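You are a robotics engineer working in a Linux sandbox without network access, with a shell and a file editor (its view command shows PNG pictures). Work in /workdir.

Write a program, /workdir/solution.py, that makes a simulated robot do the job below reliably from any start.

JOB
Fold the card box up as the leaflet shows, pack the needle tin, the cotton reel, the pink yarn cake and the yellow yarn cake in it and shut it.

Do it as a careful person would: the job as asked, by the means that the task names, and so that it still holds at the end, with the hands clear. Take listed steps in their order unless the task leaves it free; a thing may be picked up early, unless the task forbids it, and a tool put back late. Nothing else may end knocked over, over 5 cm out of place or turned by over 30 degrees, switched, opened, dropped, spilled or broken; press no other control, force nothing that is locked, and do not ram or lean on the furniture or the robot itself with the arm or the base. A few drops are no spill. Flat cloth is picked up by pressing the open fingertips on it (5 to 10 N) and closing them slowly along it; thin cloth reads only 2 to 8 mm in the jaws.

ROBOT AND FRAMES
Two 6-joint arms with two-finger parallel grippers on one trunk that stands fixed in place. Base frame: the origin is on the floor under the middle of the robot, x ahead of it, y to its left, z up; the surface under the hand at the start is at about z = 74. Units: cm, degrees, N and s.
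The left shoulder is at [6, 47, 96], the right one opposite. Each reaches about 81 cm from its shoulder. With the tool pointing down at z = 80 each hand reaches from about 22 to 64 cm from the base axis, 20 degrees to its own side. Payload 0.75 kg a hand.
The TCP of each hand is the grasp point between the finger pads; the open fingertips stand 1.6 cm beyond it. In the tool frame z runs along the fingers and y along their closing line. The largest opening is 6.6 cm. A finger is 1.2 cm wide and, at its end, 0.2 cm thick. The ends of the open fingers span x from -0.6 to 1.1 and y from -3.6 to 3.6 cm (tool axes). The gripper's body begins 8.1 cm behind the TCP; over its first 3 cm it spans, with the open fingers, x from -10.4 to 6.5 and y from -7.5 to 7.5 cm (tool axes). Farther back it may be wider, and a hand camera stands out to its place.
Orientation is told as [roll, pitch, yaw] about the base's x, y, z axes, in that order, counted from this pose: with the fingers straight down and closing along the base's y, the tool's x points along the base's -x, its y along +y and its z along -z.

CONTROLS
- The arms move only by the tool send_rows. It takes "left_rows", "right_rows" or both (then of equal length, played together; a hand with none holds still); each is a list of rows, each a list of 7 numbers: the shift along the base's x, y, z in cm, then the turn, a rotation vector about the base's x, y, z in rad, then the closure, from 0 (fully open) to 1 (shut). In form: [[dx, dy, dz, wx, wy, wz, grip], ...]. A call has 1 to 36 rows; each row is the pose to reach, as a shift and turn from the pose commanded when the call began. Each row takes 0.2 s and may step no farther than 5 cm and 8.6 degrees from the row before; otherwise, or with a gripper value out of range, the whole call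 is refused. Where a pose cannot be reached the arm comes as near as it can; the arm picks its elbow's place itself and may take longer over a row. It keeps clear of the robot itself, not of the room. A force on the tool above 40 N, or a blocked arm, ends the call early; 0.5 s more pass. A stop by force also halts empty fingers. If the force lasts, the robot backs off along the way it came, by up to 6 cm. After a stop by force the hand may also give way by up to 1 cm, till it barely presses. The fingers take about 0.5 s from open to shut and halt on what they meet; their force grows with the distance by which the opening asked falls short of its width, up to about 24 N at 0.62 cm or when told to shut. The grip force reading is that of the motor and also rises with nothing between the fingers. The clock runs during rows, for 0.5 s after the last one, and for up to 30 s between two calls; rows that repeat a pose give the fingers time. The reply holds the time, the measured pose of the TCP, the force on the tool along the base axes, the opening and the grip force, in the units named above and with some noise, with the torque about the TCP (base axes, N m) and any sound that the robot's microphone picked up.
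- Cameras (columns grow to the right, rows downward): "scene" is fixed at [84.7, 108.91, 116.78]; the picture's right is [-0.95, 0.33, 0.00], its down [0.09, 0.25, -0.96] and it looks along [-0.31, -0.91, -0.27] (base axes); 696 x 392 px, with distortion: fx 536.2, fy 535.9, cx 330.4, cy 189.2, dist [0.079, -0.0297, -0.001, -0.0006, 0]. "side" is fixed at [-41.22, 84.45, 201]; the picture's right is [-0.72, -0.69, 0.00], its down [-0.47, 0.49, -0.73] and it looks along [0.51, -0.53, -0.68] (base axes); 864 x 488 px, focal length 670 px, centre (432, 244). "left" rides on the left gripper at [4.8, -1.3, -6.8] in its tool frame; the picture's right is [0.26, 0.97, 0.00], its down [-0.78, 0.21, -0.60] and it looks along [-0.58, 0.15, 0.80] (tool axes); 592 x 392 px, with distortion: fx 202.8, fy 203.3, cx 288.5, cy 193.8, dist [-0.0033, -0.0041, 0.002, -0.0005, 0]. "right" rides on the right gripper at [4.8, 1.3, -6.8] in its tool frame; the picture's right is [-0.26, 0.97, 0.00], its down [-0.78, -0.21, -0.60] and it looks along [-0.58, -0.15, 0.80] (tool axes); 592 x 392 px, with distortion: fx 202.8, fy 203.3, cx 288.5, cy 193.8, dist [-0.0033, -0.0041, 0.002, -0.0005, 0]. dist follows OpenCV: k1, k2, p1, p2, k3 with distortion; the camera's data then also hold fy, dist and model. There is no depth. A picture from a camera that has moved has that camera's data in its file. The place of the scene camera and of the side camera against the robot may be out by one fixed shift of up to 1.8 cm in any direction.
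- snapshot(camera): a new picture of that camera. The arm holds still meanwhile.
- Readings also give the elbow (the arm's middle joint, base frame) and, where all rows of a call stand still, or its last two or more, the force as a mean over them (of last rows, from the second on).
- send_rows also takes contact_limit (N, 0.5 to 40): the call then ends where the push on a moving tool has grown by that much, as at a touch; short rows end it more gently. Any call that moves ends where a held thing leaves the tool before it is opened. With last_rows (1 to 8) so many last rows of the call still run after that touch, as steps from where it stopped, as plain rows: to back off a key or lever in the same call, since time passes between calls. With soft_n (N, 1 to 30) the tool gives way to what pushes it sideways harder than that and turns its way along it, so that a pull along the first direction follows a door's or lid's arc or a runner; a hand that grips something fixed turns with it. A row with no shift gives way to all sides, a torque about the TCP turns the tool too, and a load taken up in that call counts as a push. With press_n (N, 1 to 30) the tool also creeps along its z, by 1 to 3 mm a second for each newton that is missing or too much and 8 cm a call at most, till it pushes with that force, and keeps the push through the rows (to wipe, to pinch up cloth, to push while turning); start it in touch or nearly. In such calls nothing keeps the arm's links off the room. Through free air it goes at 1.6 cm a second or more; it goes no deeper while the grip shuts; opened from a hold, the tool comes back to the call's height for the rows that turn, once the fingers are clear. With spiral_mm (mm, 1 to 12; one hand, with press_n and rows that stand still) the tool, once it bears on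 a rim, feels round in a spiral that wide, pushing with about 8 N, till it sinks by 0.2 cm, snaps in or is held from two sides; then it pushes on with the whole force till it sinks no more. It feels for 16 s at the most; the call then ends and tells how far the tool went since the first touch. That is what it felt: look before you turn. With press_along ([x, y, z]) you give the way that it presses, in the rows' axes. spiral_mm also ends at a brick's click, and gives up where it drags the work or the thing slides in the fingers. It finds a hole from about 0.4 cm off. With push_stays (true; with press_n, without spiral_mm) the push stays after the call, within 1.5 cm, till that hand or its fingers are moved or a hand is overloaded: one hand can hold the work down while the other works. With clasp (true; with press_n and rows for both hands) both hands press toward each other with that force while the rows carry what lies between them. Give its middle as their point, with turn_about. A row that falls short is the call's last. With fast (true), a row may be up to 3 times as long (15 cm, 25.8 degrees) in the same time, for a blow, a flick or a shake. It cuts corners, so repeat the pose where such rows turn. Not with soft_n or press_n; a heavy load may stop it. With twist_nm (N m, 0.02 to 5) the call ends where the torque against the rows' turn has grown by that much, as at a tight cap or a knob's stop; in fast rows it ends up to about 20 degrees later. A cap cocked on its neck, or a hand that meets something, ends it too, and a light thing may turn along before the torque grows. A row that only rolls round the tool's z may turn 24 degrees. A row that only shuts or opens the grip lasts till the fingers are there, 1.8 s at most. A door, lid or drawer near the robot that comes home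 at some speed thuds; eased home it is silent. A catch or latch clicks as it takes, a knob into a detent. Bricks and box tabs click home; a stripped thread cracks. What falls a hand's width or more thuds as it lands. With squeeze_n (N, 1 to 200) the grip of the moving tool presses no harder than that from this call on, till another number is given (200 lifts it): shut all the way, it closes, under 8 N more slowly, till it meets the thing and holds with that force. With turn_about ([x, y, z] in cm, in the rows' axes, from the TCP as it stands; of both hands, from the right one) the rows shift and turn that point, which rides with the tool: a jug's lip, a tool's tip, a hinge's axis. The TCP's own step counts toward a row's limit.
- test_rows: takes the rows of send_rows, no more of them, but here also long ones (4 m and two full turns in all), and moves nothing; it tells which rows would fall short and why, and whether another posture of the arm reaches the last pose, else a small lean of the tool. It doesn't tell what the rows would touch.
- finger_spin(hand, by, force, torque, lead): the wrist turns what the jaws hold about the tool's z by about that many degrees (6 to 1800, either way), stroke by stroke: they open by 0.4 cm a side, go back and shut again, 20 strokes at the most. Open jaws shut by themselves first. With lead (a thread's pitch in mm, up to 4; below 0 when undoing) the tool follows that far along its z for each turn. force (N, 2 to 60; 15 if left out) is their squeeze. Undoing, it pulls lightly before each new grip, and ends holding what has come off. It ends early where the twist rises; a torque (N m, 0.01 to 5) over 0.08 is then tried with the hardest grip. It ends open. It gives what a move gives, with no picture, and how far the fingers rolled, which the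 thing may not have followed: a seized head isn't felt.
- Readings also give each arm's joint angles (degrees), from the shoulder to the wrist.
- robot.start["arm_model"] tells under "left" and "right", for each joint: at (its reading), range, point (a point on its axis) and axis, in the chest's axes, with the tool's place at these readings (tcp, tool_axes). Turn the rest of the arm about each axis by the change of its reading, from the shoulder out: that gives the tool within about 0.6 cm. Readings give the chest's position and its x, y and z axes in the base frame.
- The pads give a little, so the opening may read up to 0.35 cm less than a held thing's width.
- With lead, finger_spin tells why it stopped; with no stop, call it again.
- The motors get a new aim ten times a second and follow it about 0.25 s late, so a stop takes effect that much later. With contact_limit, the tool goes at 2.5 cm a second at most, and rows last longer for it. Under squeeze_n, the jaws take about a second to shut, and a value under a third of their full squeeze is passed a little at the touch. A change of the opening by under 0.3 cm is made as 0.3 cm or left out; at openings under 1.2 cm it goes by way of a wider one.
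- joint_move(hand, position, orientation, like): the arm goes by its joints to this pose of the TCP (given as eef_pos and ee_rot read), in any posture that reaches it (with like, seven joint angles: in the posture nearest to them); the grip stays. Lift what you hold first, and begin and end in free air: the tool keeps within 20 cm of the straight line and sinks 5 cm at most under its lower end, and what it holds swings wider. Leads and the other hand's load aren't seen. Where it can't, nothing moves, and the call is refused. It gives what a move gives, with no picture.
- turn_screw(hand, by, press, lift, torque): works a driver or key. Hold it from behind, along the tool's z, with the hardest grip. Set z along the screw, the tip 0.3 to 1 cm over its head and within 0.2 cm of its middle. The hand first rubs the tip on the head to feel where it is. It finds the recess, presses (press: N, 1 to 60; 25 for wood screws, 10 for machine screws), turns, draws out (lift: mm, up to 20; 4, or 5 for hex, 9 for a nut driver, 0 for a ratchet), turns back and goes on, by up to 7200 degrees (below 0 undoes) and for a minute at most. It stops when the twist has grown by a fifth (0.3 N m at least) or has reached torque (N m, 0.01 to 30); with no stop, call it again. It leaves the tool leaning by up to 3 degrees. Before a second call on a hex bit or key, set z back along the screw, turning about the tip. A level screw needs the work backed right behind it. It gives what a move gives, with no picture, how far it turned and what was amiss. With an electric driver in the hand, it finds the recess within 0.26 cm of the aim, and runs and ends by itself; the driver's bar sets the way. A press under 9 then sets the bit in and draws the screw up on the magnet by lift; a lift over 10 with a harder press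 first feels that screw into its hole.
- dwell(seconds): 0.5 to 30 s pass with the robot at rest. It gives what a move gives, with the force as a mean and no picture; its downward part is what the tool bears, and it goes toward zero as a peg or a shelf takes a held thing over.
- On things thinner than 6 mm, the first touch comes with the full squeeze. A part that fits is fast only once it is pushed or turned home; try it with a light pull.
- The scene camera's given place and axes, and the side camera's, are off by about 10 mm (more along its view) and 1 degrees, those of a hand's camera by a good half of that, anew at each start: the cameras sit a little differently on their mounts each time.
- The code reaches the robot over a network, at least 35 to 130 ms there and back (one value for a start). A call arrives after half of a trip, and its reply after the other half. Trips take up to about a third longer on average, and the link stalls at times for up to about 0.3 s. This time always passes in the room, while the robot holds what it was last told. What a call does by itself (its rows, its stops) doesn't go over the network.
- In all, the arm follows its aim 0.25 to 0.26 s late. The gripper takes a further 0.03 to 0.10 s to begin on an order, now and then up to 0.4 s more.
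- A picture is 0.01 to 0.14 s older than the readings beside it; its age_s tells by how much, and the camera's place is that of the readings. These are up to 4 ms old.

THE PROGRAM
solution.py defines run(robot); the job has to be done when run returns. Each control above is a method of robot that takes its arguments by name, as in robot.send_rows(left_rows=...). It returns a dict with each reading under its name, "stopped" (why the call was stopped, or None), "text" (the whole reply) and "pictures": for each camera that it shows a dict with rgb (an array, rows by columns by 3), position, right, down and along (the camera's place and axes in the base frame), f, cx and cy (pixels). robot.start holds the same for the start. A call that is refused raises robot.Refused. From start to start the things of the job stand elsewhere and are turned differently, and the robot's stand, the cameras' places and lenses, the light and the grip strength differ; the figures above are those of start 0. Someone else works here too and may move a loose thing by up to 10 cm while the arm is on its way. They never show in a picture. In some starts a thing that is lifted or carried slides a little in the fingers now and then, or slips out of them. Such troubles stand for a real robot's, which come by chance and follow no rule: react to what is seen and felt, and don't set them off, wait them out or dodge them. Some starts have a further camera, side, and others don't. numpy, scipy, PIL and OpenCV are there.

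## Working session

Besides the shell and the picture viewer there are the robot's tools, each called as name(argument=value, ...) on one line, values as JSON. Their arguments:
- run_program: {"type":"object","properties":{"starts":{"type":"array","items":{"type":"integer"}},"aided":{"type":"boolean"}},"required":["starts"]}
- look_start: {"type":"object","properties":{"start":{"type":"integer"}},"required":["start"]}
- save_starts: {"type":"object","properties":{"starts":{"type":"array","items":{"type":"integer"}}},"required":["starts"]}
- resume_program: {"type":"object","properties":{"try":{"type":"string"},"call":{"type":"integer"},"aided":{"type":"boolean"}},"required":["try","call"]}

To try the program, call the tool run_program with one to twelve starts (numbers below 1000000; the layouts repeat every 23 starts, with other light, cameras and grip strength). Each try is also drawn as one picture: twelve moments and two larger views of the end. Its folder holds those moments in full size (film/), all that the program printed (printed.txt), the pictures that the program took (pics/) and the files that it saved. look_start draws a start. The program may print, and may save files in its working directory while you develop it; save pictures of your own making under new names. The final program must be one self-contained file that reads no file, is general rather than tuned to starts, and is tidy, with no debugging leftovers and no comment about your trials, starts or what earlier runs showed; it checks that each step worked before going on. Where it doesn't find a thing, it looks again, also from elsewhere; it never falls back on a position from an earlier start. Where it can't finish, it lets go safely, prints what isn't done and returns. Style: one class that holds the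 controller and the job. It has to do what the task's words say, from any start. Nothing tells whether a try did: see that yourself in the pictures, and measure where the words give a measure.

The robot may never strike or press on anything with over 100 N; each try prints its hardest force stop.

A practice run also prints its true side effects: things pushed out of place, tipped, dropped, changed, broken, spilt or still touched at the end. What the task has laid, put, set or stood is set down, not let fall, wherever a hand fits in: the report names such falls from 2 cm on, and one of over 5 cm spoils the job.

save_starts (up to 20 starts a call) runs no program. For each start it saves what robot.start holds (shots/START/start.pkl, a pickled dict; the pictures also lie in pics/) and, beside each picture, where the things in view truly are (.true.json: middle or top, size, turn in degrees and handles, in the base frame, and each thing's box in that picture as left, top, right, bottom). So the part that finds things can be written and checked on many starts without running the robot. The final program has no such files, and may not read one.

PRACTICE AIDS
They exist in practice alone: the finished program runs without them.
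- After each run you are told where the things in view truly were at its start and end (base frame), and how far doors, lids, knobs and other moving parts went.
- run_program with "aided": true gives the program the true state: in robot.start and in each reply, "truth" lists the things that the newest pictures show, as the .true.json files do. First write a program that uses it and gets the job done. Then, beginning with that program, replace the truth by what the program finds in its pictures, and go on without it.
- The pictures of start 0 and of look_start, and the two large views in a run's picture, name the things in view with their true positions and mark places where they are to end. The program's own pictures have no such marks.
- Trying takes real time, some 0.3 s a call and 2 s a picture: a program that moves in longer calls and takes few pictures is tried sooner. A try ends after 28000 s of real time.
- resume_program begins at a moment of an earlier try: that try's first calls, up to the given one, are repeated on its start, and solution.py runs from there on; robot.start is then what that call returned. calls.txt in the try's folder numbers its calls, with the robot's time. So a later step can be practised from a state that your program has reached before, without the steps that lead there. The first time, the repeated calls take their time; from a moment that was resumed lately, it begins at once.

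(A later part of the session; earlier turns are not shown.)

View /workdir/v/all_side0.png

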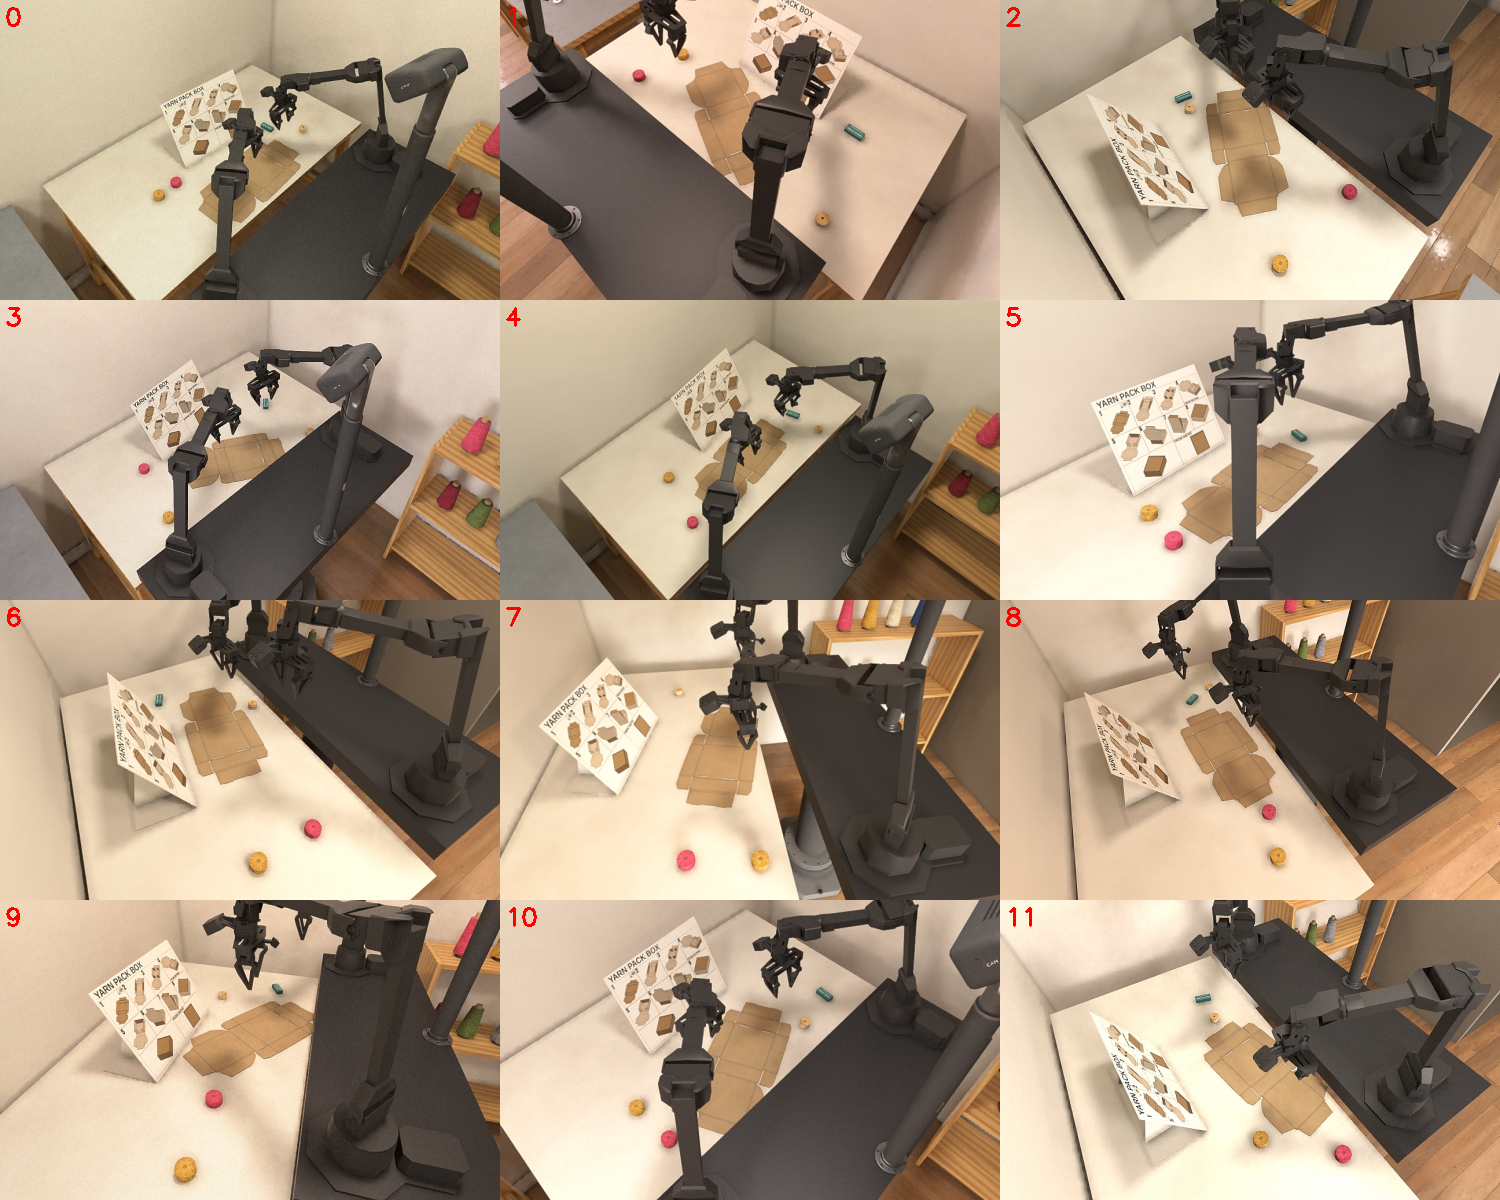

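View /workdir/v/all_scene0.png

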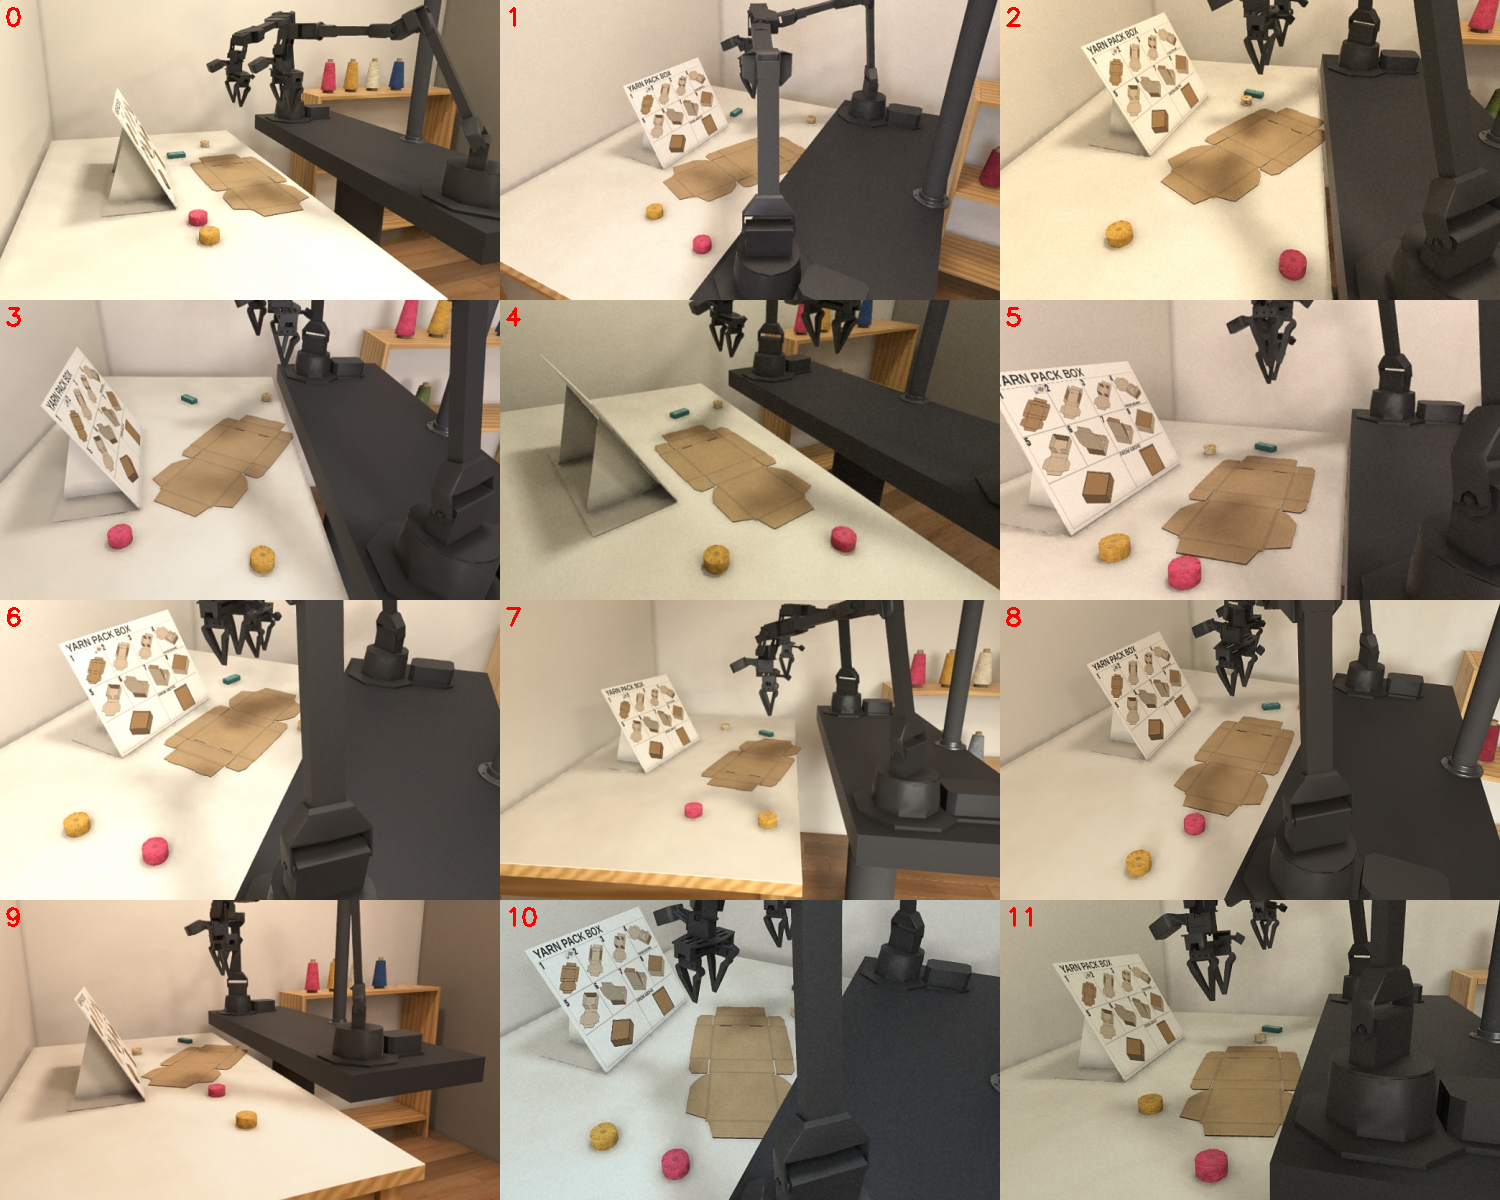

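View /workdir/v/all_side1.png

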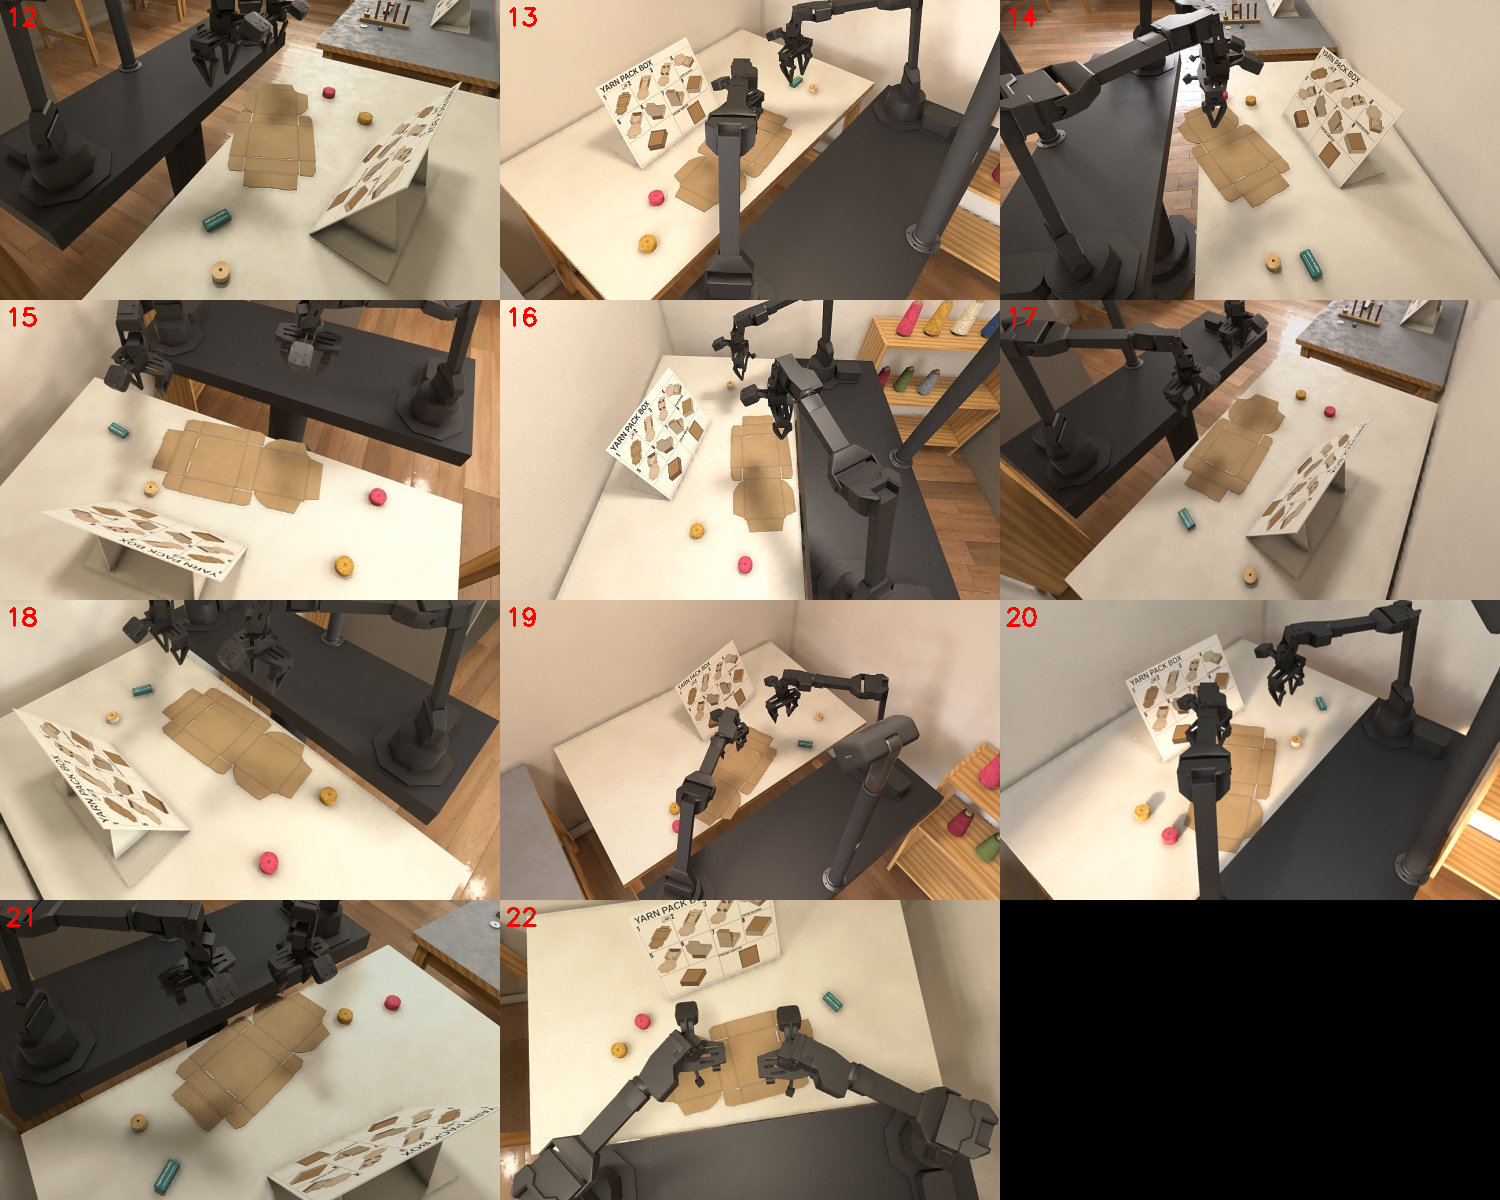

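```bash
cd /workdir; cat > solution.py <<'E'
import numpy as np, cv2, pickle
from scipy.spatial.transform import Rotation as Rot
R0=np.diag([-1.,1,-1])
def rot(rpy): return Rot.from_euler('xyz',rpy,degrees=True).as_matrix()@R0
def run(robot):
    s=robot.start
    P={h:np.array(s[h+'_eef_pos']) for h in('left','right')}
    R={h:rot(s[h+'_ee_rot']) for h in('left','right')}
    n=[0]
    def go(h,p,rpy,g=0):
        p=np.array(p,float);Rn=rot(rpy)
        d=p-P[h];w=Rot.from_matrix(Rn@R[h].T).as_rotvec()
        k=int(max(np.linalg.norm(d)/3,np.degrees(np.linalg.norm(w))/6))+1
        rows=[[*(d*(i+1)/k),*(w*(i+1)/k),g] for i in range(k)]
        r=robot.send_rows(**{h+'_rows':rows+[rows[-1]]*2})
        P[h]=p;R[h]=Rn
        print(h,p,rpy,r['text'],list(r['pictures']))
    def snap(c):
        r=robot.snapshot(camera=c)
        pickle.dump(r,open(f'snap{n[0]}.pkl','wb'));n[0]+=1
    go('left',[30,35,105],[0,0,0])
    go('right',[50,-6,96],[0,-25,0]);snap('right')
    go('right',[58,-6,94],[0,-25,0]);snap('right')
    go('right',[46,-12,92],[0,30,0]);snap('right')
    go('right',[46,-20,86],[0,30,0]);snap('right')
    go('right',[46,8,86],[0,30,0]);snap('right')
    go('right',[46,-5,100],[0,30,0]);snap('right')
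    go('right',[30,-40,105],[0,0,0]);snap('side');snap('scene')
E
```

```text
(no output)
```

run_program(starts=[0], aided=true)

```text
start 0: the program ran to its end; ended at 18 s after 16 calls; force stops 0; side effects: none; picture: runs/003_start0/film.png
truly, at the start (base frame, cm): card box middle [43.7, -12.0, 74.1], turned 3.0 degrees; needle tin middle [60.7, -34.7, 74.9], turned 4.0 degrees; card box inside top [43.7, -11.8, 74.3], turned 3.0 degrees; cotton reel middle [46.2, -46.2, 75.1], turned 86.0 degrees; pink yarn cake middle [65.2, 21.0, 75.2], turned 3.0 degrees; yellow yarn cake middle [64.8, 30.6, 75.2], turned 90.0 degrees; card box front wall middle [44.4, -23.3, 74.1], turned to -0.0 degrees (shut 90.0, open 0.0); card box wall top middle [44.6, -26.3, 74.1], turned to -0.0 degrees (shut 90.0, open 0.0); card box left front ear middle [33.6, -23.9, 74.1], turned to -0.0 degrees (shut 90.0, open 0.0); card box inner wall middle [44.7, -29.2, 74.1], turned to -0.0 degrees (shut 90.0, open 0.0); card box left lid wing middle [32.6, 9.9, 74.1], turned to 0.0 degrees (shut 90.0, open 0.0); card box left side middle [32.9, -12.6, 74.1], turned to -0.0 degrees (shut 90.0, open 0.0); card box left back ear middle [32.3, -1.4, 74.1], turned to 0.0 degrees (shut 90.0, open 0.0); card box lid middle [42.4, 10.1, 74.1], turned to 0.0 degrees (shut 90.0, open 0.0); card box right front ear middle [55.2, -22.6, 74.1], turned to -0.0 degrees (shut 90.0, open 0.0); card box back wall middle [43.1, -0.7, 74.1], turned to -0.0 degrees (shut 90.0, open 0.0)
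truly, at the end (base frame, cm): card box middle [43.7, -12.0, 74.1], turned 3.0 degrees; needle tin middle [60.7, -34.7, 74.9], turned 4.0 degrees; card box inside top [43.7, -11.8, 74.3], turned 3.0 degrees; cotton reel middle [46.2, -46.2, 75.1], turned 86.0 degrees; pink yarn cake middle [65.2, 21.0, 75.2], turned 3.0 degrees; yellow yarn cake middle [64.8, 30.6, 75.2], turned 90.0 degrees; card box lid flap middle [41.8, 20.4, 74.1], turned to 0.0 degrees (shut 90.0, open 0.0); card box left lid wing middle [32.6, 9.9, 74.1], turned to 0.0 degrees (shut 90.0, open 0.0); card box inner wall middle [44.7, -29.2, 74.1], turned to -0.0 degrees (shut 90.0, open 0.0); card box lid middle [42.4, 10.1, 74.1], turned to 0.0 degrees (shut 90.0, open 0.0); card box wall top middle [44.6, -26.3, 74.1], turned to -0.0 degrees (shut 90.0, open 0.0); card box left front ear middle [33.6, -23.9, 74.1], turned to -0.0 degrees (shut 90.0, open 0.0); card box front wall middle [44.4, -23.3, 74.1], turned to -0.0 degrees (shut 90.0, open 0.0)
truly, parts that move: card box front wall turns from 90 (shut) to 0 (open) degrees: -0 at the start, -0 to -0 on the way, -0 at the end; card box wall top turns from 90 (shut) to 0 (open) degrees: -0 at the start, -0 to -0 on the way, -0 at the end; card box left front ear turns from 90 (shut) to 0 (open) degrees: -0 at the start, -0 to -0 on the way, -0 at the end; card box inner wall turns from 90 (shut) to 0 (open) degrees: -0 at the start, -0 to -0 on the way, -0 at the end; card box left lid wing turns from 90 (shut) to 0 (open) degrees: 0 at the start, 0 to 0 on the way, 0 at the end; card box left side turns from 90 (shut) to 0 (open) degrees: -0 at the start, -0 to -0 on the way, -0 at the end; card box left back ear turns from 90 (shut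) to 0 (open) degrees: 0 at the start, 0 to 0 on the way, 0 at the end; card box lid turns from 90 (shut) to 0 (open) degrees: 0 at the start, 0 to 0 on the way, 0 at the end
 [-0.9, 0.0, 0.3]
left_force: [4.6, -4.0, 1.7]
left_wrist_torque: [0.04, -0.07, 0.13]
left_opening: 6.6
left_grip_force: 0.0
left_joint angles: [26.2, -17.3, 0.0, 109.2, 0.8, 87.7, 26.4]
left_elbow: [3.11, 48.39, 126.4]
right_eef_pos: [54.64, -4.73, 87.68]
right_ee_rot: [-0.1, -19.5, 0.0]
right_force: [-7.7, -6.6, 1.5]
right_wrist_torque: [0.11, -0.06, -0.1]
right_opening: 6.6
right_grip_force: 0.1
right_joint angles: [45.2, 66.2, 0.0, 16.4, -13.8, 83.7, 45.1]
right_elbow: [26.99, -25.8, 102.71]
right hand out of reach, approached as far as the arm can: row 4 (row 4: joint 2 at its end (1 is at the shoulder); short by 0.7 cm and 0.0 degrees)
right joints allow a turn about the tool's z of: [130.0, -220.0]
chest position: [0.0, -0.02, 95.99]
chest axes: [[1.0, 0.0, 0.0], [0.0, 1.0, 0.0], [0.0, 0.0, 1.0]] []
right [ 46.  -5. 100.] [0, 30, 0] time_s: 14.2
left_eef_pos: [29.99, 34.9, 105.43]
left_ee_rot: [-0.9, 0.0, 0.3]
left_force: [4.6, -3.4, 2.1]
left_mean force: [4.09, -3.73, 1.29]
left_wrist_torque: [0.01, -0.05, 0.14]
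left_opening: 6.6
left_grip_force: 0.1
left_joint angles: [26.2, -17.3, 0.0, 109.3, 0.8, 87.7, 26.4]
left_elbow: [3.11, 48.39, 126.4]
right_eef_pos: [54.72, -17.09, 100.88]
right_ee_rot: [-0.3, -18.9, 0.3]
right_force: [15.1, 11.8, 2.9]
right_mean force: [14.9, 11.38, 3.1]
right_wrist_torque: [0.04, -0.14, -0.09]
right_opening: 6.6
right_grip_force: 0.1
right_joint angles: [35.4, 34.5, 0.0, 50.8, -11.2, 79.4, 35.7]
right_elbow: [23.9, -34.3, 117.3]
right joints allow a turn about the tool's z of: [140.0, -210.0]
chest position: [0.0, -0.02, 95.99]
chest axes: [[1.0, 0.0, 0.0], [0.0, 1.0, 0.0], [0.0, 0.0, 1.0]] []
right [ 30. -40. 105.] [0, 0, 0] time_s: 17.9
left_eef_pos: [29.97, 34.92, 105.42]
left_ee_rot: [-0.9, 0.0, 0.3]
left_force: [2.8, -2.7, 1.0]
left_mean force: [3.52, -2.8, 1.24]
left_wrist_torque: [0.02, -0.11, 0.09]
left_opening: 6.6
left_grip_force: 0.1
left_joint angles: [26.2, -17.4, 0.0, 109.3, 0.8, 87.7, 26.4]
left_elbow: [3.11, 48.39, 126.4]
right_eef_pos: [38.91, -52.27, 107.38]
right_ee_rot: [1.7, -49.9, -0.3]
right_force: [7.6, 0.4, 2.0]
right_mean force: [6.56, -0.26, 2.38]
right_wrist_torque: [-0.04, -0.08, -0.14]
right_opening: 6.6
right_grip_force: 0.0
right_joint angles: [-18.2, -32.6, 0.0, 130.7, 26.2, 36.7, -33.5]
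right_elbow: [-4.59, -43.5, 124.49]
right joints allow a turn about the tool's z of: [210.0, -140.0]
chest position: [0.0, -0.02, 95.99]
chest axes: [[1.0, 0.0, 0.0], [0.0, 1.0, 0.0], [0.0, 0.0, 1.0]] []
```

```bash
cd /workdir; ls -R runs/; cat runs/003_start0/calls.txt; grep -v "^left\|^chest" runs/003_start0/printed.txt | head -120
```

```text
runs/:
003_start0

runs/003_start0:
calls.txt
film
film.png
pics
printed.txt
snap0.pkl
snap1.pkl
snap2.pkl
snap3.pkl
snap4.pkl
snap5.pkl
snap6.pkl
snap7.pkl
solution.py

runs/003_start0/film:
00_0s.png
01_0s.png
02_5s.png
03_5s.png
04_12s.png
05_12s.png
06_18s.png
07_18s.png
08_18s.png
09_18s.png
10_18s.png
11_18s.png

runs/003_start0/pics:
000_left.json
000_left.png
000_right.json
000_right.png
000_scene.json
000_scene.png
000_side.json
000_side.png
004_right.json
004_right.png
006_right.json
006_right.png
008_right.json
008_right.png
010_right.json
010_right.png
013_right.json
013_right.png
015_right.json
015_right.png
018_side.json
018_side.png
019_scene.json
019_scene.png
1 3.0 s send_rows
2 5.4 s send_rows
3 5.5 s snapshot
4 6.7 s send_rows
5 6.8 s snapshot
6 7.8 s send_rows
7 7.9 s snapshot
8 9.9 s send_rows
9 10.0 s snapshot
10 11.6 s send_rows
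11 11.7 s snapshot
12 14.2 s send_rows
13 14.3 s snapshot
14 17.9 s send_rows
15 18.0 s snapshot
16 18.1 s snapshot
right_eef_pos: [40.35, -21.83, 96.56]
right_ee_rot: [-0.8, 0.9, 0.2]
right_force: [1.9, 1.1, 0.4]
right_mean force: [1.49, 0.61, 0.31]
right_wrist_torque: [0.03, 0.11, 0.05]
right_opening: 6.6
right_grip_force: 0.1
right_joint angles: [36.3, 15.5, 0.0, 87.6, -0.1, 78.1, 36.0]
right_elbow: [17.09, -38.9, 123.3]
right [50. -6. 96.] [0, -25, 0] time_s: 5.4
right_eef_pos: [50.01, -6.22, 95.69]
right_ee_rot: [-0.4, -24.8, 0.3]
right_force: [-11.7, -14.3, -2.6]
right_mean force: [-10.13, -12.55, -2.65]
right_wrist_torque: [0.08, 0.04, 0.15]
right_opening: 6.6
right_grip_force: 0.1
right_joint angles: [48.9, 41.2, 0.0, 50.4, -19.5, 72.8, 51.9]
right_elbow: [21.89, -28.71, 114.6]
right joints allow a turn about the tool's z of: [120.0, -220.0]
right [58. -6. 94.] [0, -25, 0] time_s: 6.7
right_eef_pos: [56.09, -6.14, 93.85]
right_ee_rot: [-0.4, -25.2, 0.2]
right_force: [-8.0, -5.8, 2.2]
right_wrist_torque: [0.06, -0.09, -0.12]
right_opening: 6.6
right_grip_force: 0.0
right_joint angles: [44.6, 61.3, 0.0, 15.6, -17.6, 85.0, 43.1]
right_elbow: [26.81, -26.5, 105.21]
right hand out of reach, approached as far as the arm can: row 3 (row 3: the arm is stretched; short by 1.9 cm and 0.0 degrees)
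right joints allow a turn about the tool's z of: [130.0, -210.0]
right [ 46. -12.  92.] [0, 30, 0] time_s: 7.8
right_eef_pos: [54.54, -6.58, 92.86]
right_ee_rot: [-0.6, -18.9, 0.7]
right_force: [-4.6, -4.2, -2.1]
right_wrist_torque: [0.05, -0.13, -0.07]
right_opening: 6.6
right_grip_force: 0.0
right_joint angles: [43.9, 61.0, 0.0, 16.6, -13.2, 88.8, 42.0]
right_elbow: [27.01, -26.81, 105.3]
right hand out of reach, approached as far as the arm can: row 2 (row 2: the arm is stretched; short by 1.1 cm and 5.0 degrees)
right joints allow a turn about the tool's z of: [130.0, -210.0]
right [ 46. -20.  86.] [0, 30, 0] time_s: 9.9
right_eef_pos: [54.38, -14.81, 86.58]
right_ee_rot: [-0.3, -18.7, 0.2]
right_force: [12.6, 10.8, -2.2]
right_mean force: [12.58, 10.88, -2.49]
right_wrist_torque: [0.01, 0.11, -0.13]
right_opening: 6.6
right_grip_force: 0.1
right_joint angles: [37.5, 41.5, 0.0, 66.0, -13.5, 58.4, 43.0]
right_elbow: [25.28, -32.21, 114.49]
right joints allow a turn about the tool's z of: [130.0, -210.0]
right [46.  8. 86.] [0, 30, 0] time_s: 11.6
right_eef_pos: [54.64, -4.73, 87.68]
right_ee_rot: [-0.1, -19.5, 0.0]
right_force: [-7.7, -6.6, 1.5]
right_wrist_torque: [0.11, -0.06, -0.1]
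right_opening: 6.6
right_grip_force: 0.1
right_joint angles: [45.2, 66.2, 0.0, 16.4, -13.8, 83.7, 45.1]
right_elbow: [26.99, -25.8, 102.71]
right hand out of reach, approached as far as the arm can: row 4 (row 4: joint 2 at its end (1 is at the shoulder); short by 0.7 cm and 0.0 degrees)
right joints allow a turn about the tool's z of: [130.0, -220.0]
right [ 46.  -5. 100.] [0, 30, 0] time_s: 14.2
right_eef_pos: [54.72, -17.09, 100.88]
right_ee_rot: [-0.3, -18.9, 0.3]
right_force: [15.1, 11.8, 2.9]
right_mean force: [14.9, 11.38, 3.1]
right_wrist_torque: [0.04, -0.14, -0.09]
right_opening: 6.6
right_grip_force: 0.1
right_joint angles: [35.4, 34.5, 0.0, 50.8, -11.2, 79.4, 35.7]
right_elbow: [23.9, -34.3, 117.3]
right joints allow a turn about the tool's z of: [140.0, -210.0]
right [ 30. -40. 105.] [0, 0, 0] time_s: 17.9
right_eef_pos: [38.91, -52.27, 107.38]
right_ee_rot: [1.7, -49.9, -0.3]
right_force: [7.6, 0.4, 2.0]
right_mean force: [6.56, -0.26, 2.38]
right_wrist_torque: [-0.04, -0.08, -0.14]
right_opening: 6.6
right_grip_force: 0.0
right_joint angles: [-18.2, -32.6, 0.0, 130.7, 26.2, 36.7, -33.5]
right_elbow: [-4.59, -43.5, 124.49]
right joints allow a turn about the tool's z of: [210.0, -140.0]
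```

View /workdir/runs/003_start0/film.png

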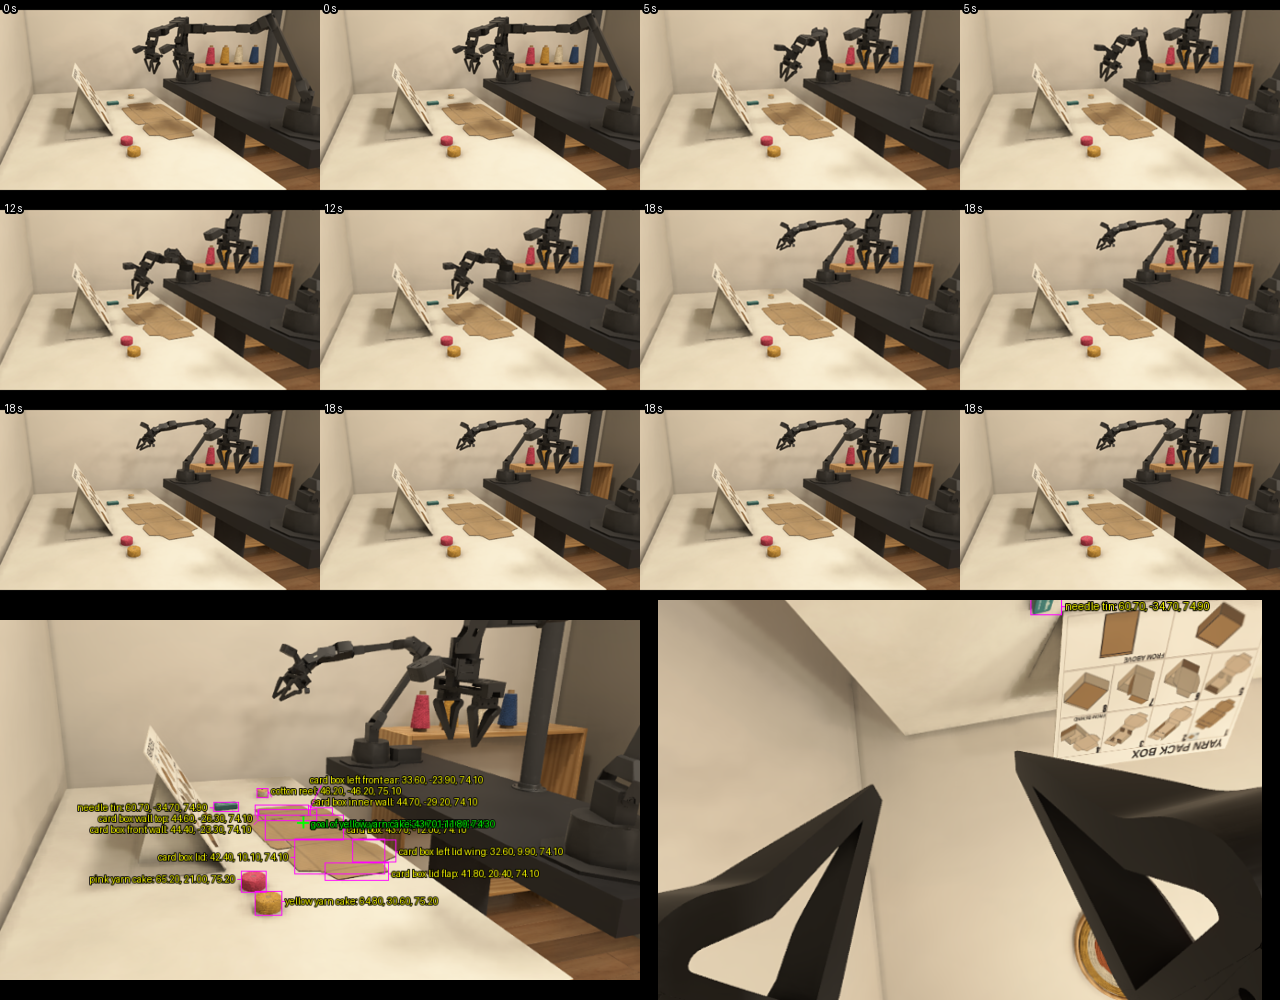

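```bash
cd /workdir; python3 -c "
import cv2,numpy as np
ims=[cv2.imread(f'runs/003_start0/pics/{n}_right.png')[::-1,::-1] for n in ['004','006','008','010','013','015']]
m=np.vstack([np.hstack(ims[i*2:i*2+2]) for i in range(3)])
cv2.imwrite('v/a.png',m)
import pickle
ims=[pickle.load(open(f'shots/{s}/start.pkl','rb'))['pictures'][c]['rgb'] for s,c in [(5,'scene'),(12,'scene'),(11,'scene'),(20,'scene')]]
cv2.imwrite('v/b.png',np.vstack([np.hstack(ims[:2]),np.hstack(ims[2:])])[:,:,::-1])
"
```

```text
(no output)
```

View /workdir/v/a.png

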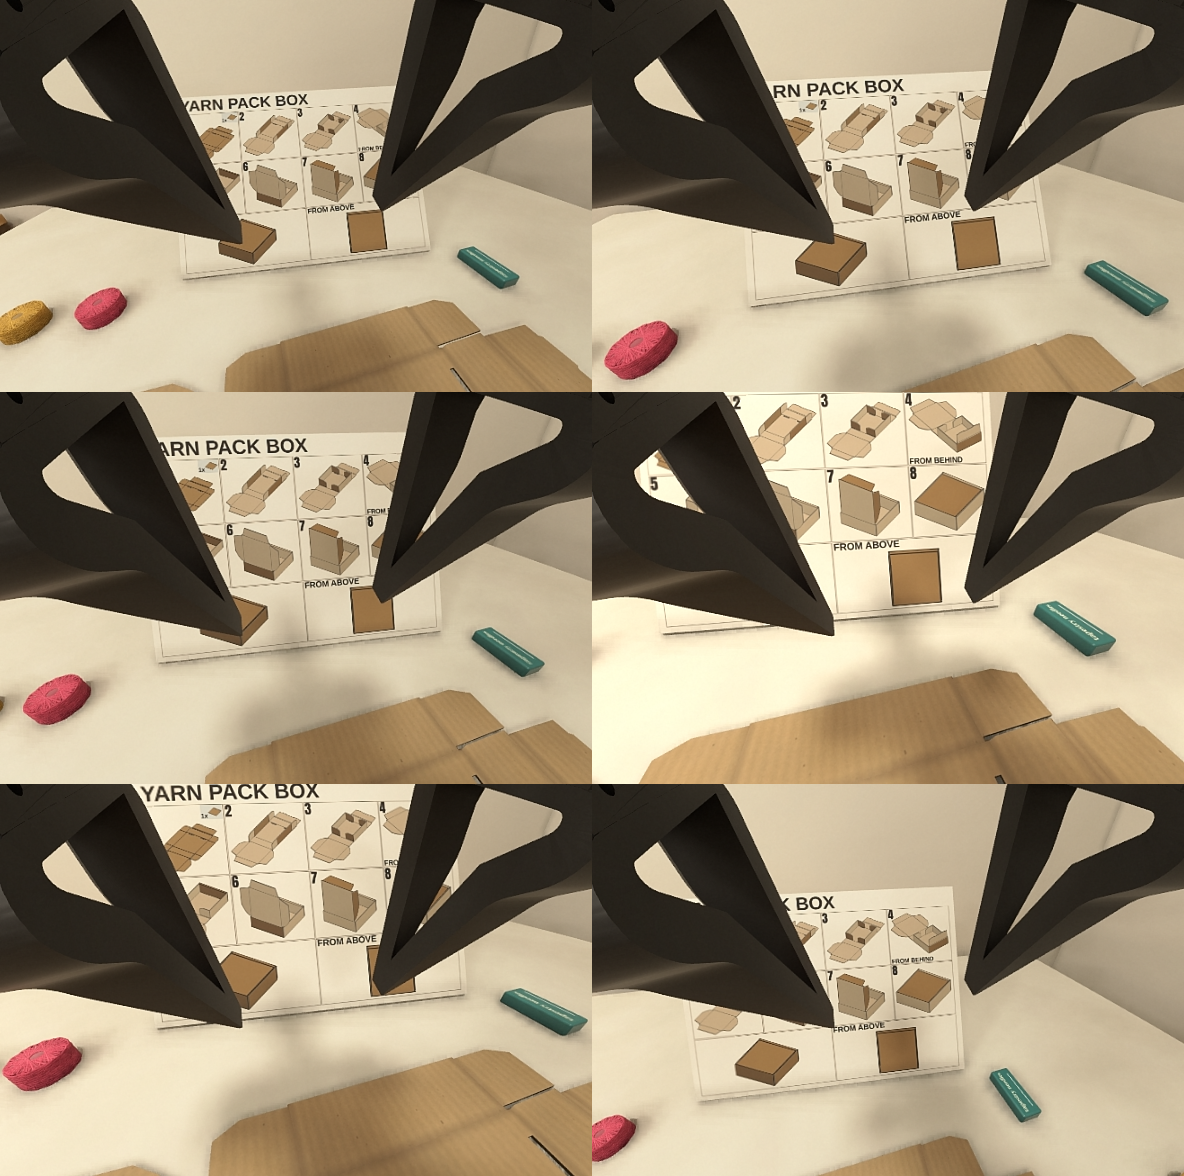

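```bash
cd /workdir; cat > geo.py <<'E'
import json,glob,pickle,numpy as np,collections
A=collections.defaultdict(lambda:collections.defaultdict(list))
for s in range(23):
    T={}
    for f in glob.glob(f'shots/{s}/pics/*.true.json'):
        for t in json.load(open(f))['things']:
            T[t['name']]=t
    c=np.array(T['card box']['centre'])
    # yaw from the long baseline
    pts=[np.array(T[n]['centre'])-c for n in('card box lid flap','card box lid') if n in T]
    yaw=np.arctan2(-pts[0][0],pts[0][1]) if pts else np.radians(T['card box']['yaw'])
    R=np.array([[np.cos(yaw),np.sin(yaw),0],[-np.sin(yaw),np.cos(yaw),0],[0,0,1]])
    for n,t in T.items():
        if 'card box' not in n: continue
        for k in('centre','pivot','top'):
            if k in t: A[n][k].append(R@(np.array(t[k])-c))
        if 'handles' in t: A[n]['h'].append(R@(np.array(t['handles'][0])-c))
        if 'axis' in t: A[n]['axis'].append(R@np.array(t['axis']))
        if 'shut_open' in t: A[n]['so'].append(t['shut_open'])
for n,a in sorted(A.items()):
    print(n,{k:(np.round(np.mean(v,0),2).tolist(),len(v),np.round(np.std(v,0).max(),2)) for k,v in a.items()})
E
python3 geo.py | sed 's/np.float64//g'; python3 -c "
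import pickle,json
d=pickle.load(open('runs/003_start0/snap2.pkl','rb'))
for k,v in d.items():
    if k not in('pictures','text'): print(k,repr(v)[:1500])
"
```

```text
card box {'centre': ([0.0, 0.0, 0.0], 23, (0.0))}
card box back wall {'centre': ([0.01, 11.32, 0.0], 19, (0.05)), 'pivot': ([0.01, 8.66, 0.0], 19, (0.05)), 'axis': ([1.0, 0.0, 0.0], 19, (0.0)), 'so': ([90.0, 0.0], 19, (0.0))}
card box front wall {'centre': ([-0.01, -11.33, 0.0], 20, (0.06)), 'pivot': ([-0.01, -8.66, 0.0], 20, (0.06)), 'axis': ([-1.0, -0.0, 0.0], 20, (0.0)), 'so': ([90.0, 0.0], 20, (0.0))}
card box inner wall {'centre': ([-0.03, -17.26, 0.0], 14, (0.07)), 'pivot': ([-0.03, -14.64, 0.0], 14, (0.07)), 'h': ([-0.03, -19.07, 0.0], 14, (0.09)), 'axis': ([-1.0, 0.0, 0.0], 14, (0.0)), 'so': ([90.0, 0.0], 14, (0.0))}
card box inside {'top': ([-0.01, 0.16, 0.2], 23, (0.05))}
card box left back ear {'centre': ([-10.8, 11.25, 0.0], 20, (0.04)), 'pivot': ([-10.88, 8.31, 0.0], 20, (0.05)), 'h': ([-9.74, 13.5, 0.0], 20, (0.05)), 'axis': ([1.0, 0.0, 0.0], 20, (0.0)), 'so': ([90.0, 0.0], 20, (0.0))}
card box left front ear {'centre': ([-10.82, -11.25, 0.0], 19, (0.07)), 'pivot': ([-10.88, -8.32, 0.0], 19, (0.05)), 'h': ([-9.77, -13.53, 0.0], 19, (0.07)), 'axis': ([-1.0, -0.0, 0.0], 19, (0.0)), 'so': ([90.0, 0.0], 19, (0.0))}
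card box left lid wing {'centre': ([-9.76, 22.46, 0.0], 21, (0.05)), 'pivot': ([-7.69, 22.13, 0.0], 21, (0.06)), 'h': ([-11.41, 23.71, 0.0], 21, (0.05)), 'axis': ([-0.0, 1.0, 0.0], 21, (0.0)), 'so': ([90.0, 0.0], 21, (0.0))}
card box left side {'centre': ([-10.82, -0.0, 0.0], 18, (0.05)), 'pivot': ([-8.15, -0.01, 0.0], 18, (0.04)), 'axis': ([-0.0, 1.0, 0.0], 18, (0.0)), 'so': ([90.0, 0.0], 18, (0.0))}
card box lid {'centre': ([-0.0, 22.13, 0.0], 20, (0.03)), 'pivot': ([-0.01, 13.94, 0.0], 20, (0.04)), 'axis': ([1.0, 0.0, 0.0], 20, (0.0)), 'so': ([90.0, 0.0], 20, (0.0))}
card box lid flap {'centre': ([-0.0, 32.46, 0.0], 11, (0.03)), 'pivot': ([0.0, 30.25, 0.0], 11, (0.03)), 'h': ([-0.01, 33.94, 0.0], 11, (0.04)), 'axis': ([1.0, 0.0, 0.0], 11, (0.0)), 'so': ([90.0, 0.0], 11, (0.0))}
card box right back ear {'centre': ([10.78, 11.25, 0.0], 10, (0.05)), 'pivot': ([10.88, 8.3, 0.0], 10, (0.05)), 'h': ([10.37, 13.51, 0.0], 10, (0.04)), 'axis': ([1.0, 0.0, 0.0], 10, (0.0)), 'so': ([90.0, 0.0], 10, (0.0))}
card box right front ear {'centre': ([10.8, -11.27, 0.0], 14, (0.06)), 'pivot': ([10.88, -8.33, 0.0], 14, (0.06)), 'h': ([10.36, -13.54, 0.0], 14, (0.07)), 'axis': ([-1.0, -0.0, 0.0], 14, (0.0)), 'so': ([90.0, 0.0], 14, (0.0))}
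card box right lid wing {'centre': ([9.77, 22.47, 0.0], 12, (0.04)), 'pivot': ([7.72, 22.12, 0.0], 12, (0.04)), 'h': ([11.41, 23.7, 0.0], 12, (0.05)), 'axis': ([0.0, -1.0, 0.0], 12, (0.0)), 'so': ([90.0, 0.0], 12, (0.0))}
card box right side {'centre': ([10.8, -0.03, 0.0], 14, (0.05)), 'pivot': ([8.15, -0.0, 0.0], 14, (0.04)), 'axis': ([0.0, -1.0, 0.0], 14, (0.0)), 'so': ([90.0, 0.0], 14, (0.0))}
card box wall top {'centre': ([-0.01, -14.33, 0.0], 18, (0.07)), 'pivot': ([0.01, -13.98, 0.0], 18, (0.08)), 'axis': ([-1.0, -0.0, 0.0], 18, (0.0)), 'so': ([90.0, 0.0], 18, (0.0))}
stopped None
taken ''
truth [{'name': 'card box', 'centre': [43.7, -12.0, 74.1], 'size': [16.3, 17.3, 0.3], 'yaw': 3.0, 'tilt': 0, 'foot_top_z': [74.0, 74.3]}, {'name': 'needle tin', 'centre': [60.7, -34.7, 74.9], 'size': [7.0, 3.0, 1.8], 'yaw': 4.0, 'tilt': 0, 'foot_top_z': [74.0, 75.8]}, {'name': 'card box inside', 'top': [43.7, -11.8, 74.3], 'size': [13.6, 13.6], 'yaw': 3.0}, {'name': 'cotton reel', 'centre': [46.2, -46.2, 75.1], 'size': [4.0, 4.0, 2.3], 'yaw': 86.0, 'tilt': 0, 'foot_top_z': [74.0, 76.3]}, {'name': 'pink yarn cake', 'centre': [65.2, 21.0, 75.2], 'size': [4.8, 4.8, 2.4], 'yaw': 3.0, 'tilt': 0, 'foot_top_z': [74.0, 76.4]}, {'name': 'yellow yarn cake', 'centre': [64.8, 30.6, 75.2], 'size': [4.8, 4.8, 2.4], 'yaw': 90.0, 'tilt': 0, 'foot_top_z': [74.0, 76.4]}, {'name': 'card box right side', 'centre': [54.5, -11.3, 74.1], 'moves': 'turns', 'axis': [0.06, -1.0, 0.0], 'pivot': [51.9, -11.5, 74.1], 'now': -0.0, 'shut_open': [90.0, 0.0]}, {'name': 'card box right back ear', 'centre': [53.8, -0.1, 74.1], 'handles': [[53.3, 2.1, 74.1]], 'moves': 'turns', 'axis': [1.0, 0.06, 0.0], 'pivot': [54.1, -3.0, 74.1], 'now': 0.0, 'shut_open': [90.0, 0.0]}, {'name': 'card box back wall', 'centre': [43.1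, -0.7, 74.1], 'moves': 'turns', 'axis': [1.0, 0.06, 0.0], 'pivot': [43.2, -3.3, 74.1], 'now': -0.0, 'shut_open': [90.0, 0.0]}, {'name': 'box leaflet', 'centre': [77.2, -9.5, 87.3], 'size': [42.0, 19.3, 26.5], 'yaw': -94.0, 'tilt': 0, 'foot_top_z': [74.0, 100.5]}, {'name': 'card box right front ear', 'centr
```

```bash
cd /workdir; mkdir -p src; cat > src/kin.py <<'E'
import numpy as np, cv2, pickle
from scipy.spatial.transform import Rotation as Rot
R0=np.diag([-1.,1,-1])
def rpy(a): return Rot.from_euler('xyz',a,degrees=True).as_matrix()@R0
def rv(w): return Rot.from_rotvec(w).as_matrix()
def logR(R): return Rot.from_matrix(R).as_rotvec()
def unit(v):
    v=np.array(v,float); return v/np.linalg.norm(v)
def Rz(d): return rv([0,0,np.radians(d)])
def Ry(d): return rv([0,np.radians(d),0])
def Rx(d): return rv([np.radians(d),0,0])
def frame(z,y):
    z=unit(z); y=np.array(y,float); y=unit(y-z*(y@z)); return np.column_stack([np.cross(y,z),y,z])
def fk(model,q,chest=(0,0,96.)):
    R=np.eye(3);t=np.zeros(3)
    for a,p,ax,qi in zip(model['at'],model['point'],model['axis'],q):
        Ri=rv(np.radians(qi-a)*np.array(ax)); p=np.array(p)
        t=t+R@(p-Ri@p); R=R@Ri
    return R@np.array(model['tcp'])+t+chest, R@np.array(model['tool_axes']).T
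E
python3 - <<'E'
import sys; sys.path.insert(0,'/workdir/src')
from kin import *
np.set_printoptions(precision=3,suppress=True)
for s in (0,1,2):
  d=pickle.load(open(f'/workdir/shots/{s}/start.pkl','rb'))
  for h in('left','right'):
    m=d['arm_model'][h]
    p,R=fk(m,np.zeros(7)); print(h,p,R.tolist())
    # zero-pose joint axes
    Rr=np.eye(3);t=np.zeros(3)
    for a,pt,ax in zip(m['at'],m['point'],m['axis']):
        pt=np.array(pt)
        print('   ',Rr@pt+t,Rr@np.array(ax))
        Ri=rv(np.radians(-a)*np.array(ax)); t=t+Rr@(pt-Ri@pt); Rr=Rr@Ri
m=pickle.load(open(f'/workdir/shots/0/start.pkl','rb'))['arm_model']['right']
print(fk(m,[45.2, 66.2, 0.0, 16.4, -13.8, 83.7, 45.1]),rpy([-0.1,-19.5,0]))
E
```

```text
left [ 11.954  47.004 175.986] [[1.0000030031980152, 0.0005600176129541872, -0.0008448030237801833], [-0.0005870269978991554, 1.0000143652106097, 1.0828924211838323e-05], [0.0008420179650764936, -7.584651992319528e-05, 0.9999928180695026]]
    [ 6.  47.  -4.8] [ 0.  0. -1.]
    [ 6. 47.  0.] [-0.  1.  0.]
    [ 6. 47.  0.] [0. 0. 0.]
    [11.954 47.004 30.001] [-0.  1. -0.]
    [11.957 47.002 49.999] [-0. -0. -1.]
    [11.953 47.    60.01 ] [-0.  1.  0.]
    [11.96  47.005 70.493] [ 0. -0. -1.]
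right [ 11.949 -46.998 175.974] [[0.9999521311356765, -0.0007953557283415392, -0.0008221021764252815], [0.00070061109941652, 0.9999686522033987, 8.313881415436902e-06], [0.0008570771875899379, 4.494200108141511e-05, 1.0000114469739285]]
    [  6.  -47.   -4.8] [0. 0. 1.]
    [  6. -47.   0.] [0. 1. 0.]
    [  6. -47.   0.] [0. 0. 0.]
    [ 11.952 -47.005  30.002] [0. 1. 0.]
    [ 11.951 -47.003  50.002] [-0. -0.  1.]
    [ 11.956 -46.999  60.   ] [0. 1. 0.]
    [ 11.95  -47.006  70.472] [-0.  0.  1.]
left [ 11.939  47.01  175.978] [[1.0000048302223619, 0.001034624988439282, -0.0009734496737487993], [-0.0009830347476707396, 1.0000187300760526, 0.00010861482984712996], [0.0009127839994393608, -9.512209023660515e-05, 0.9999749649858998]]
    [ 6.  47.  -4.8] [ 0.  0. -1.]
    [ 6. 47.  0.] [0. 1. 0.]
    [ 6. 47.  0.] [0. 0. 0.]
    [11.95  47.003 29.998] [ 0.  1. -0.]
    [11.946 47.002 50.004] [ 0. -0. -1.]
    [11.947 47.004 60.002] [ 0.  1. -0.]
    [11.948 47.007 70.475] [ 0. -0. -1.]
right [ 11.938 -47.004 175.989] [[0.9999667078135965, -0.0008638211427459268, -0.0008713529310602555], [0.0008582115465242896, 1.0000203663523444, 2.2431904617457974e-05], [0.0008869821751556959, 2.6335465174135174e-05, 0.9999802649257031]]
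    [  6.   -47.    -4.81] [0. 0. 1.]
    [  6. -47.   0.] [-0.  1.  0.]
    [  6. -47.   0.] [0. 0. 0.]
    [ 11.947 -47.002  30.004] [-0.  1. -0.]
    [ 11.944 -47.001  50.01 ] [-0. -0.  1.]
    [ 11.947 -47.001  60.015] [-0.  1.  0.]
    [ 11.948 -46.999  70.487] [-0.  0.  1.]
left [ 11.955  46.999 175.974] [[1.0000306412532733, 0.0007179729750512126, -0.0007304527489198629], [-0.000742618018917704, 0.9999706781834389, -6.008621132838648e-05], [0.0007176858961398261, 8.537072507181283e-05, 0.9999785611844031]]
    [ 6.   47.   -4.81] [ 0.  0. -1.]
    [ 6. 47.  0.] [-0.  1.  0.]
    [ 6. 47.  0.] [0. 0. 0.]
    [11.957 46.994 29.999] [-0.  1.  0.]
    [11.962 46.996 49.994] [-0.  0. -1.]
    [11.955 46.999 59.998] [-0.  1.  0.]
    [11.958 46.999 70.472] [-0.  0. -1.]
right [ 11.937 -47.001 175.977] [[0.9999868068835295, -0.0007731304848470838, -0.0008308641106184307], [0.0007459658641962891, 0.9999562179762991, 5.2923607180745056e-05], [0.000774334432625102, -0.00011999912555754846, 1.0000377577191384]]
    [  6.  -47.   -4.8] [0. 0. 1.]
    [  6. -47.   0.] [-0.  1.  0.]
    [  6. -47.   0.] [0. 0. 0.]
    [ 11.95  -47.002  30.002] [-0.  1.  0.]
    [ 11.949 -46.996  50.007] [-0.  0.  1.]
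    [ 11.954 -46.999  60.002] [-0.  1. -0.]
    [ 11.948 -46.998  70.475] [-0.  0.  1.]
(array([54.65 , -4.737, 87.682]), array([[-0.943,  0.002,  0.333],
       [ 0.001,  1.   , -0.002],
       [-0.333, -0.001, -0.943]])) [[-0.943  0.001  0.334]
 [ 0.     1.    -0.002]
 [-0.334 -0.002 -0.943]]
```

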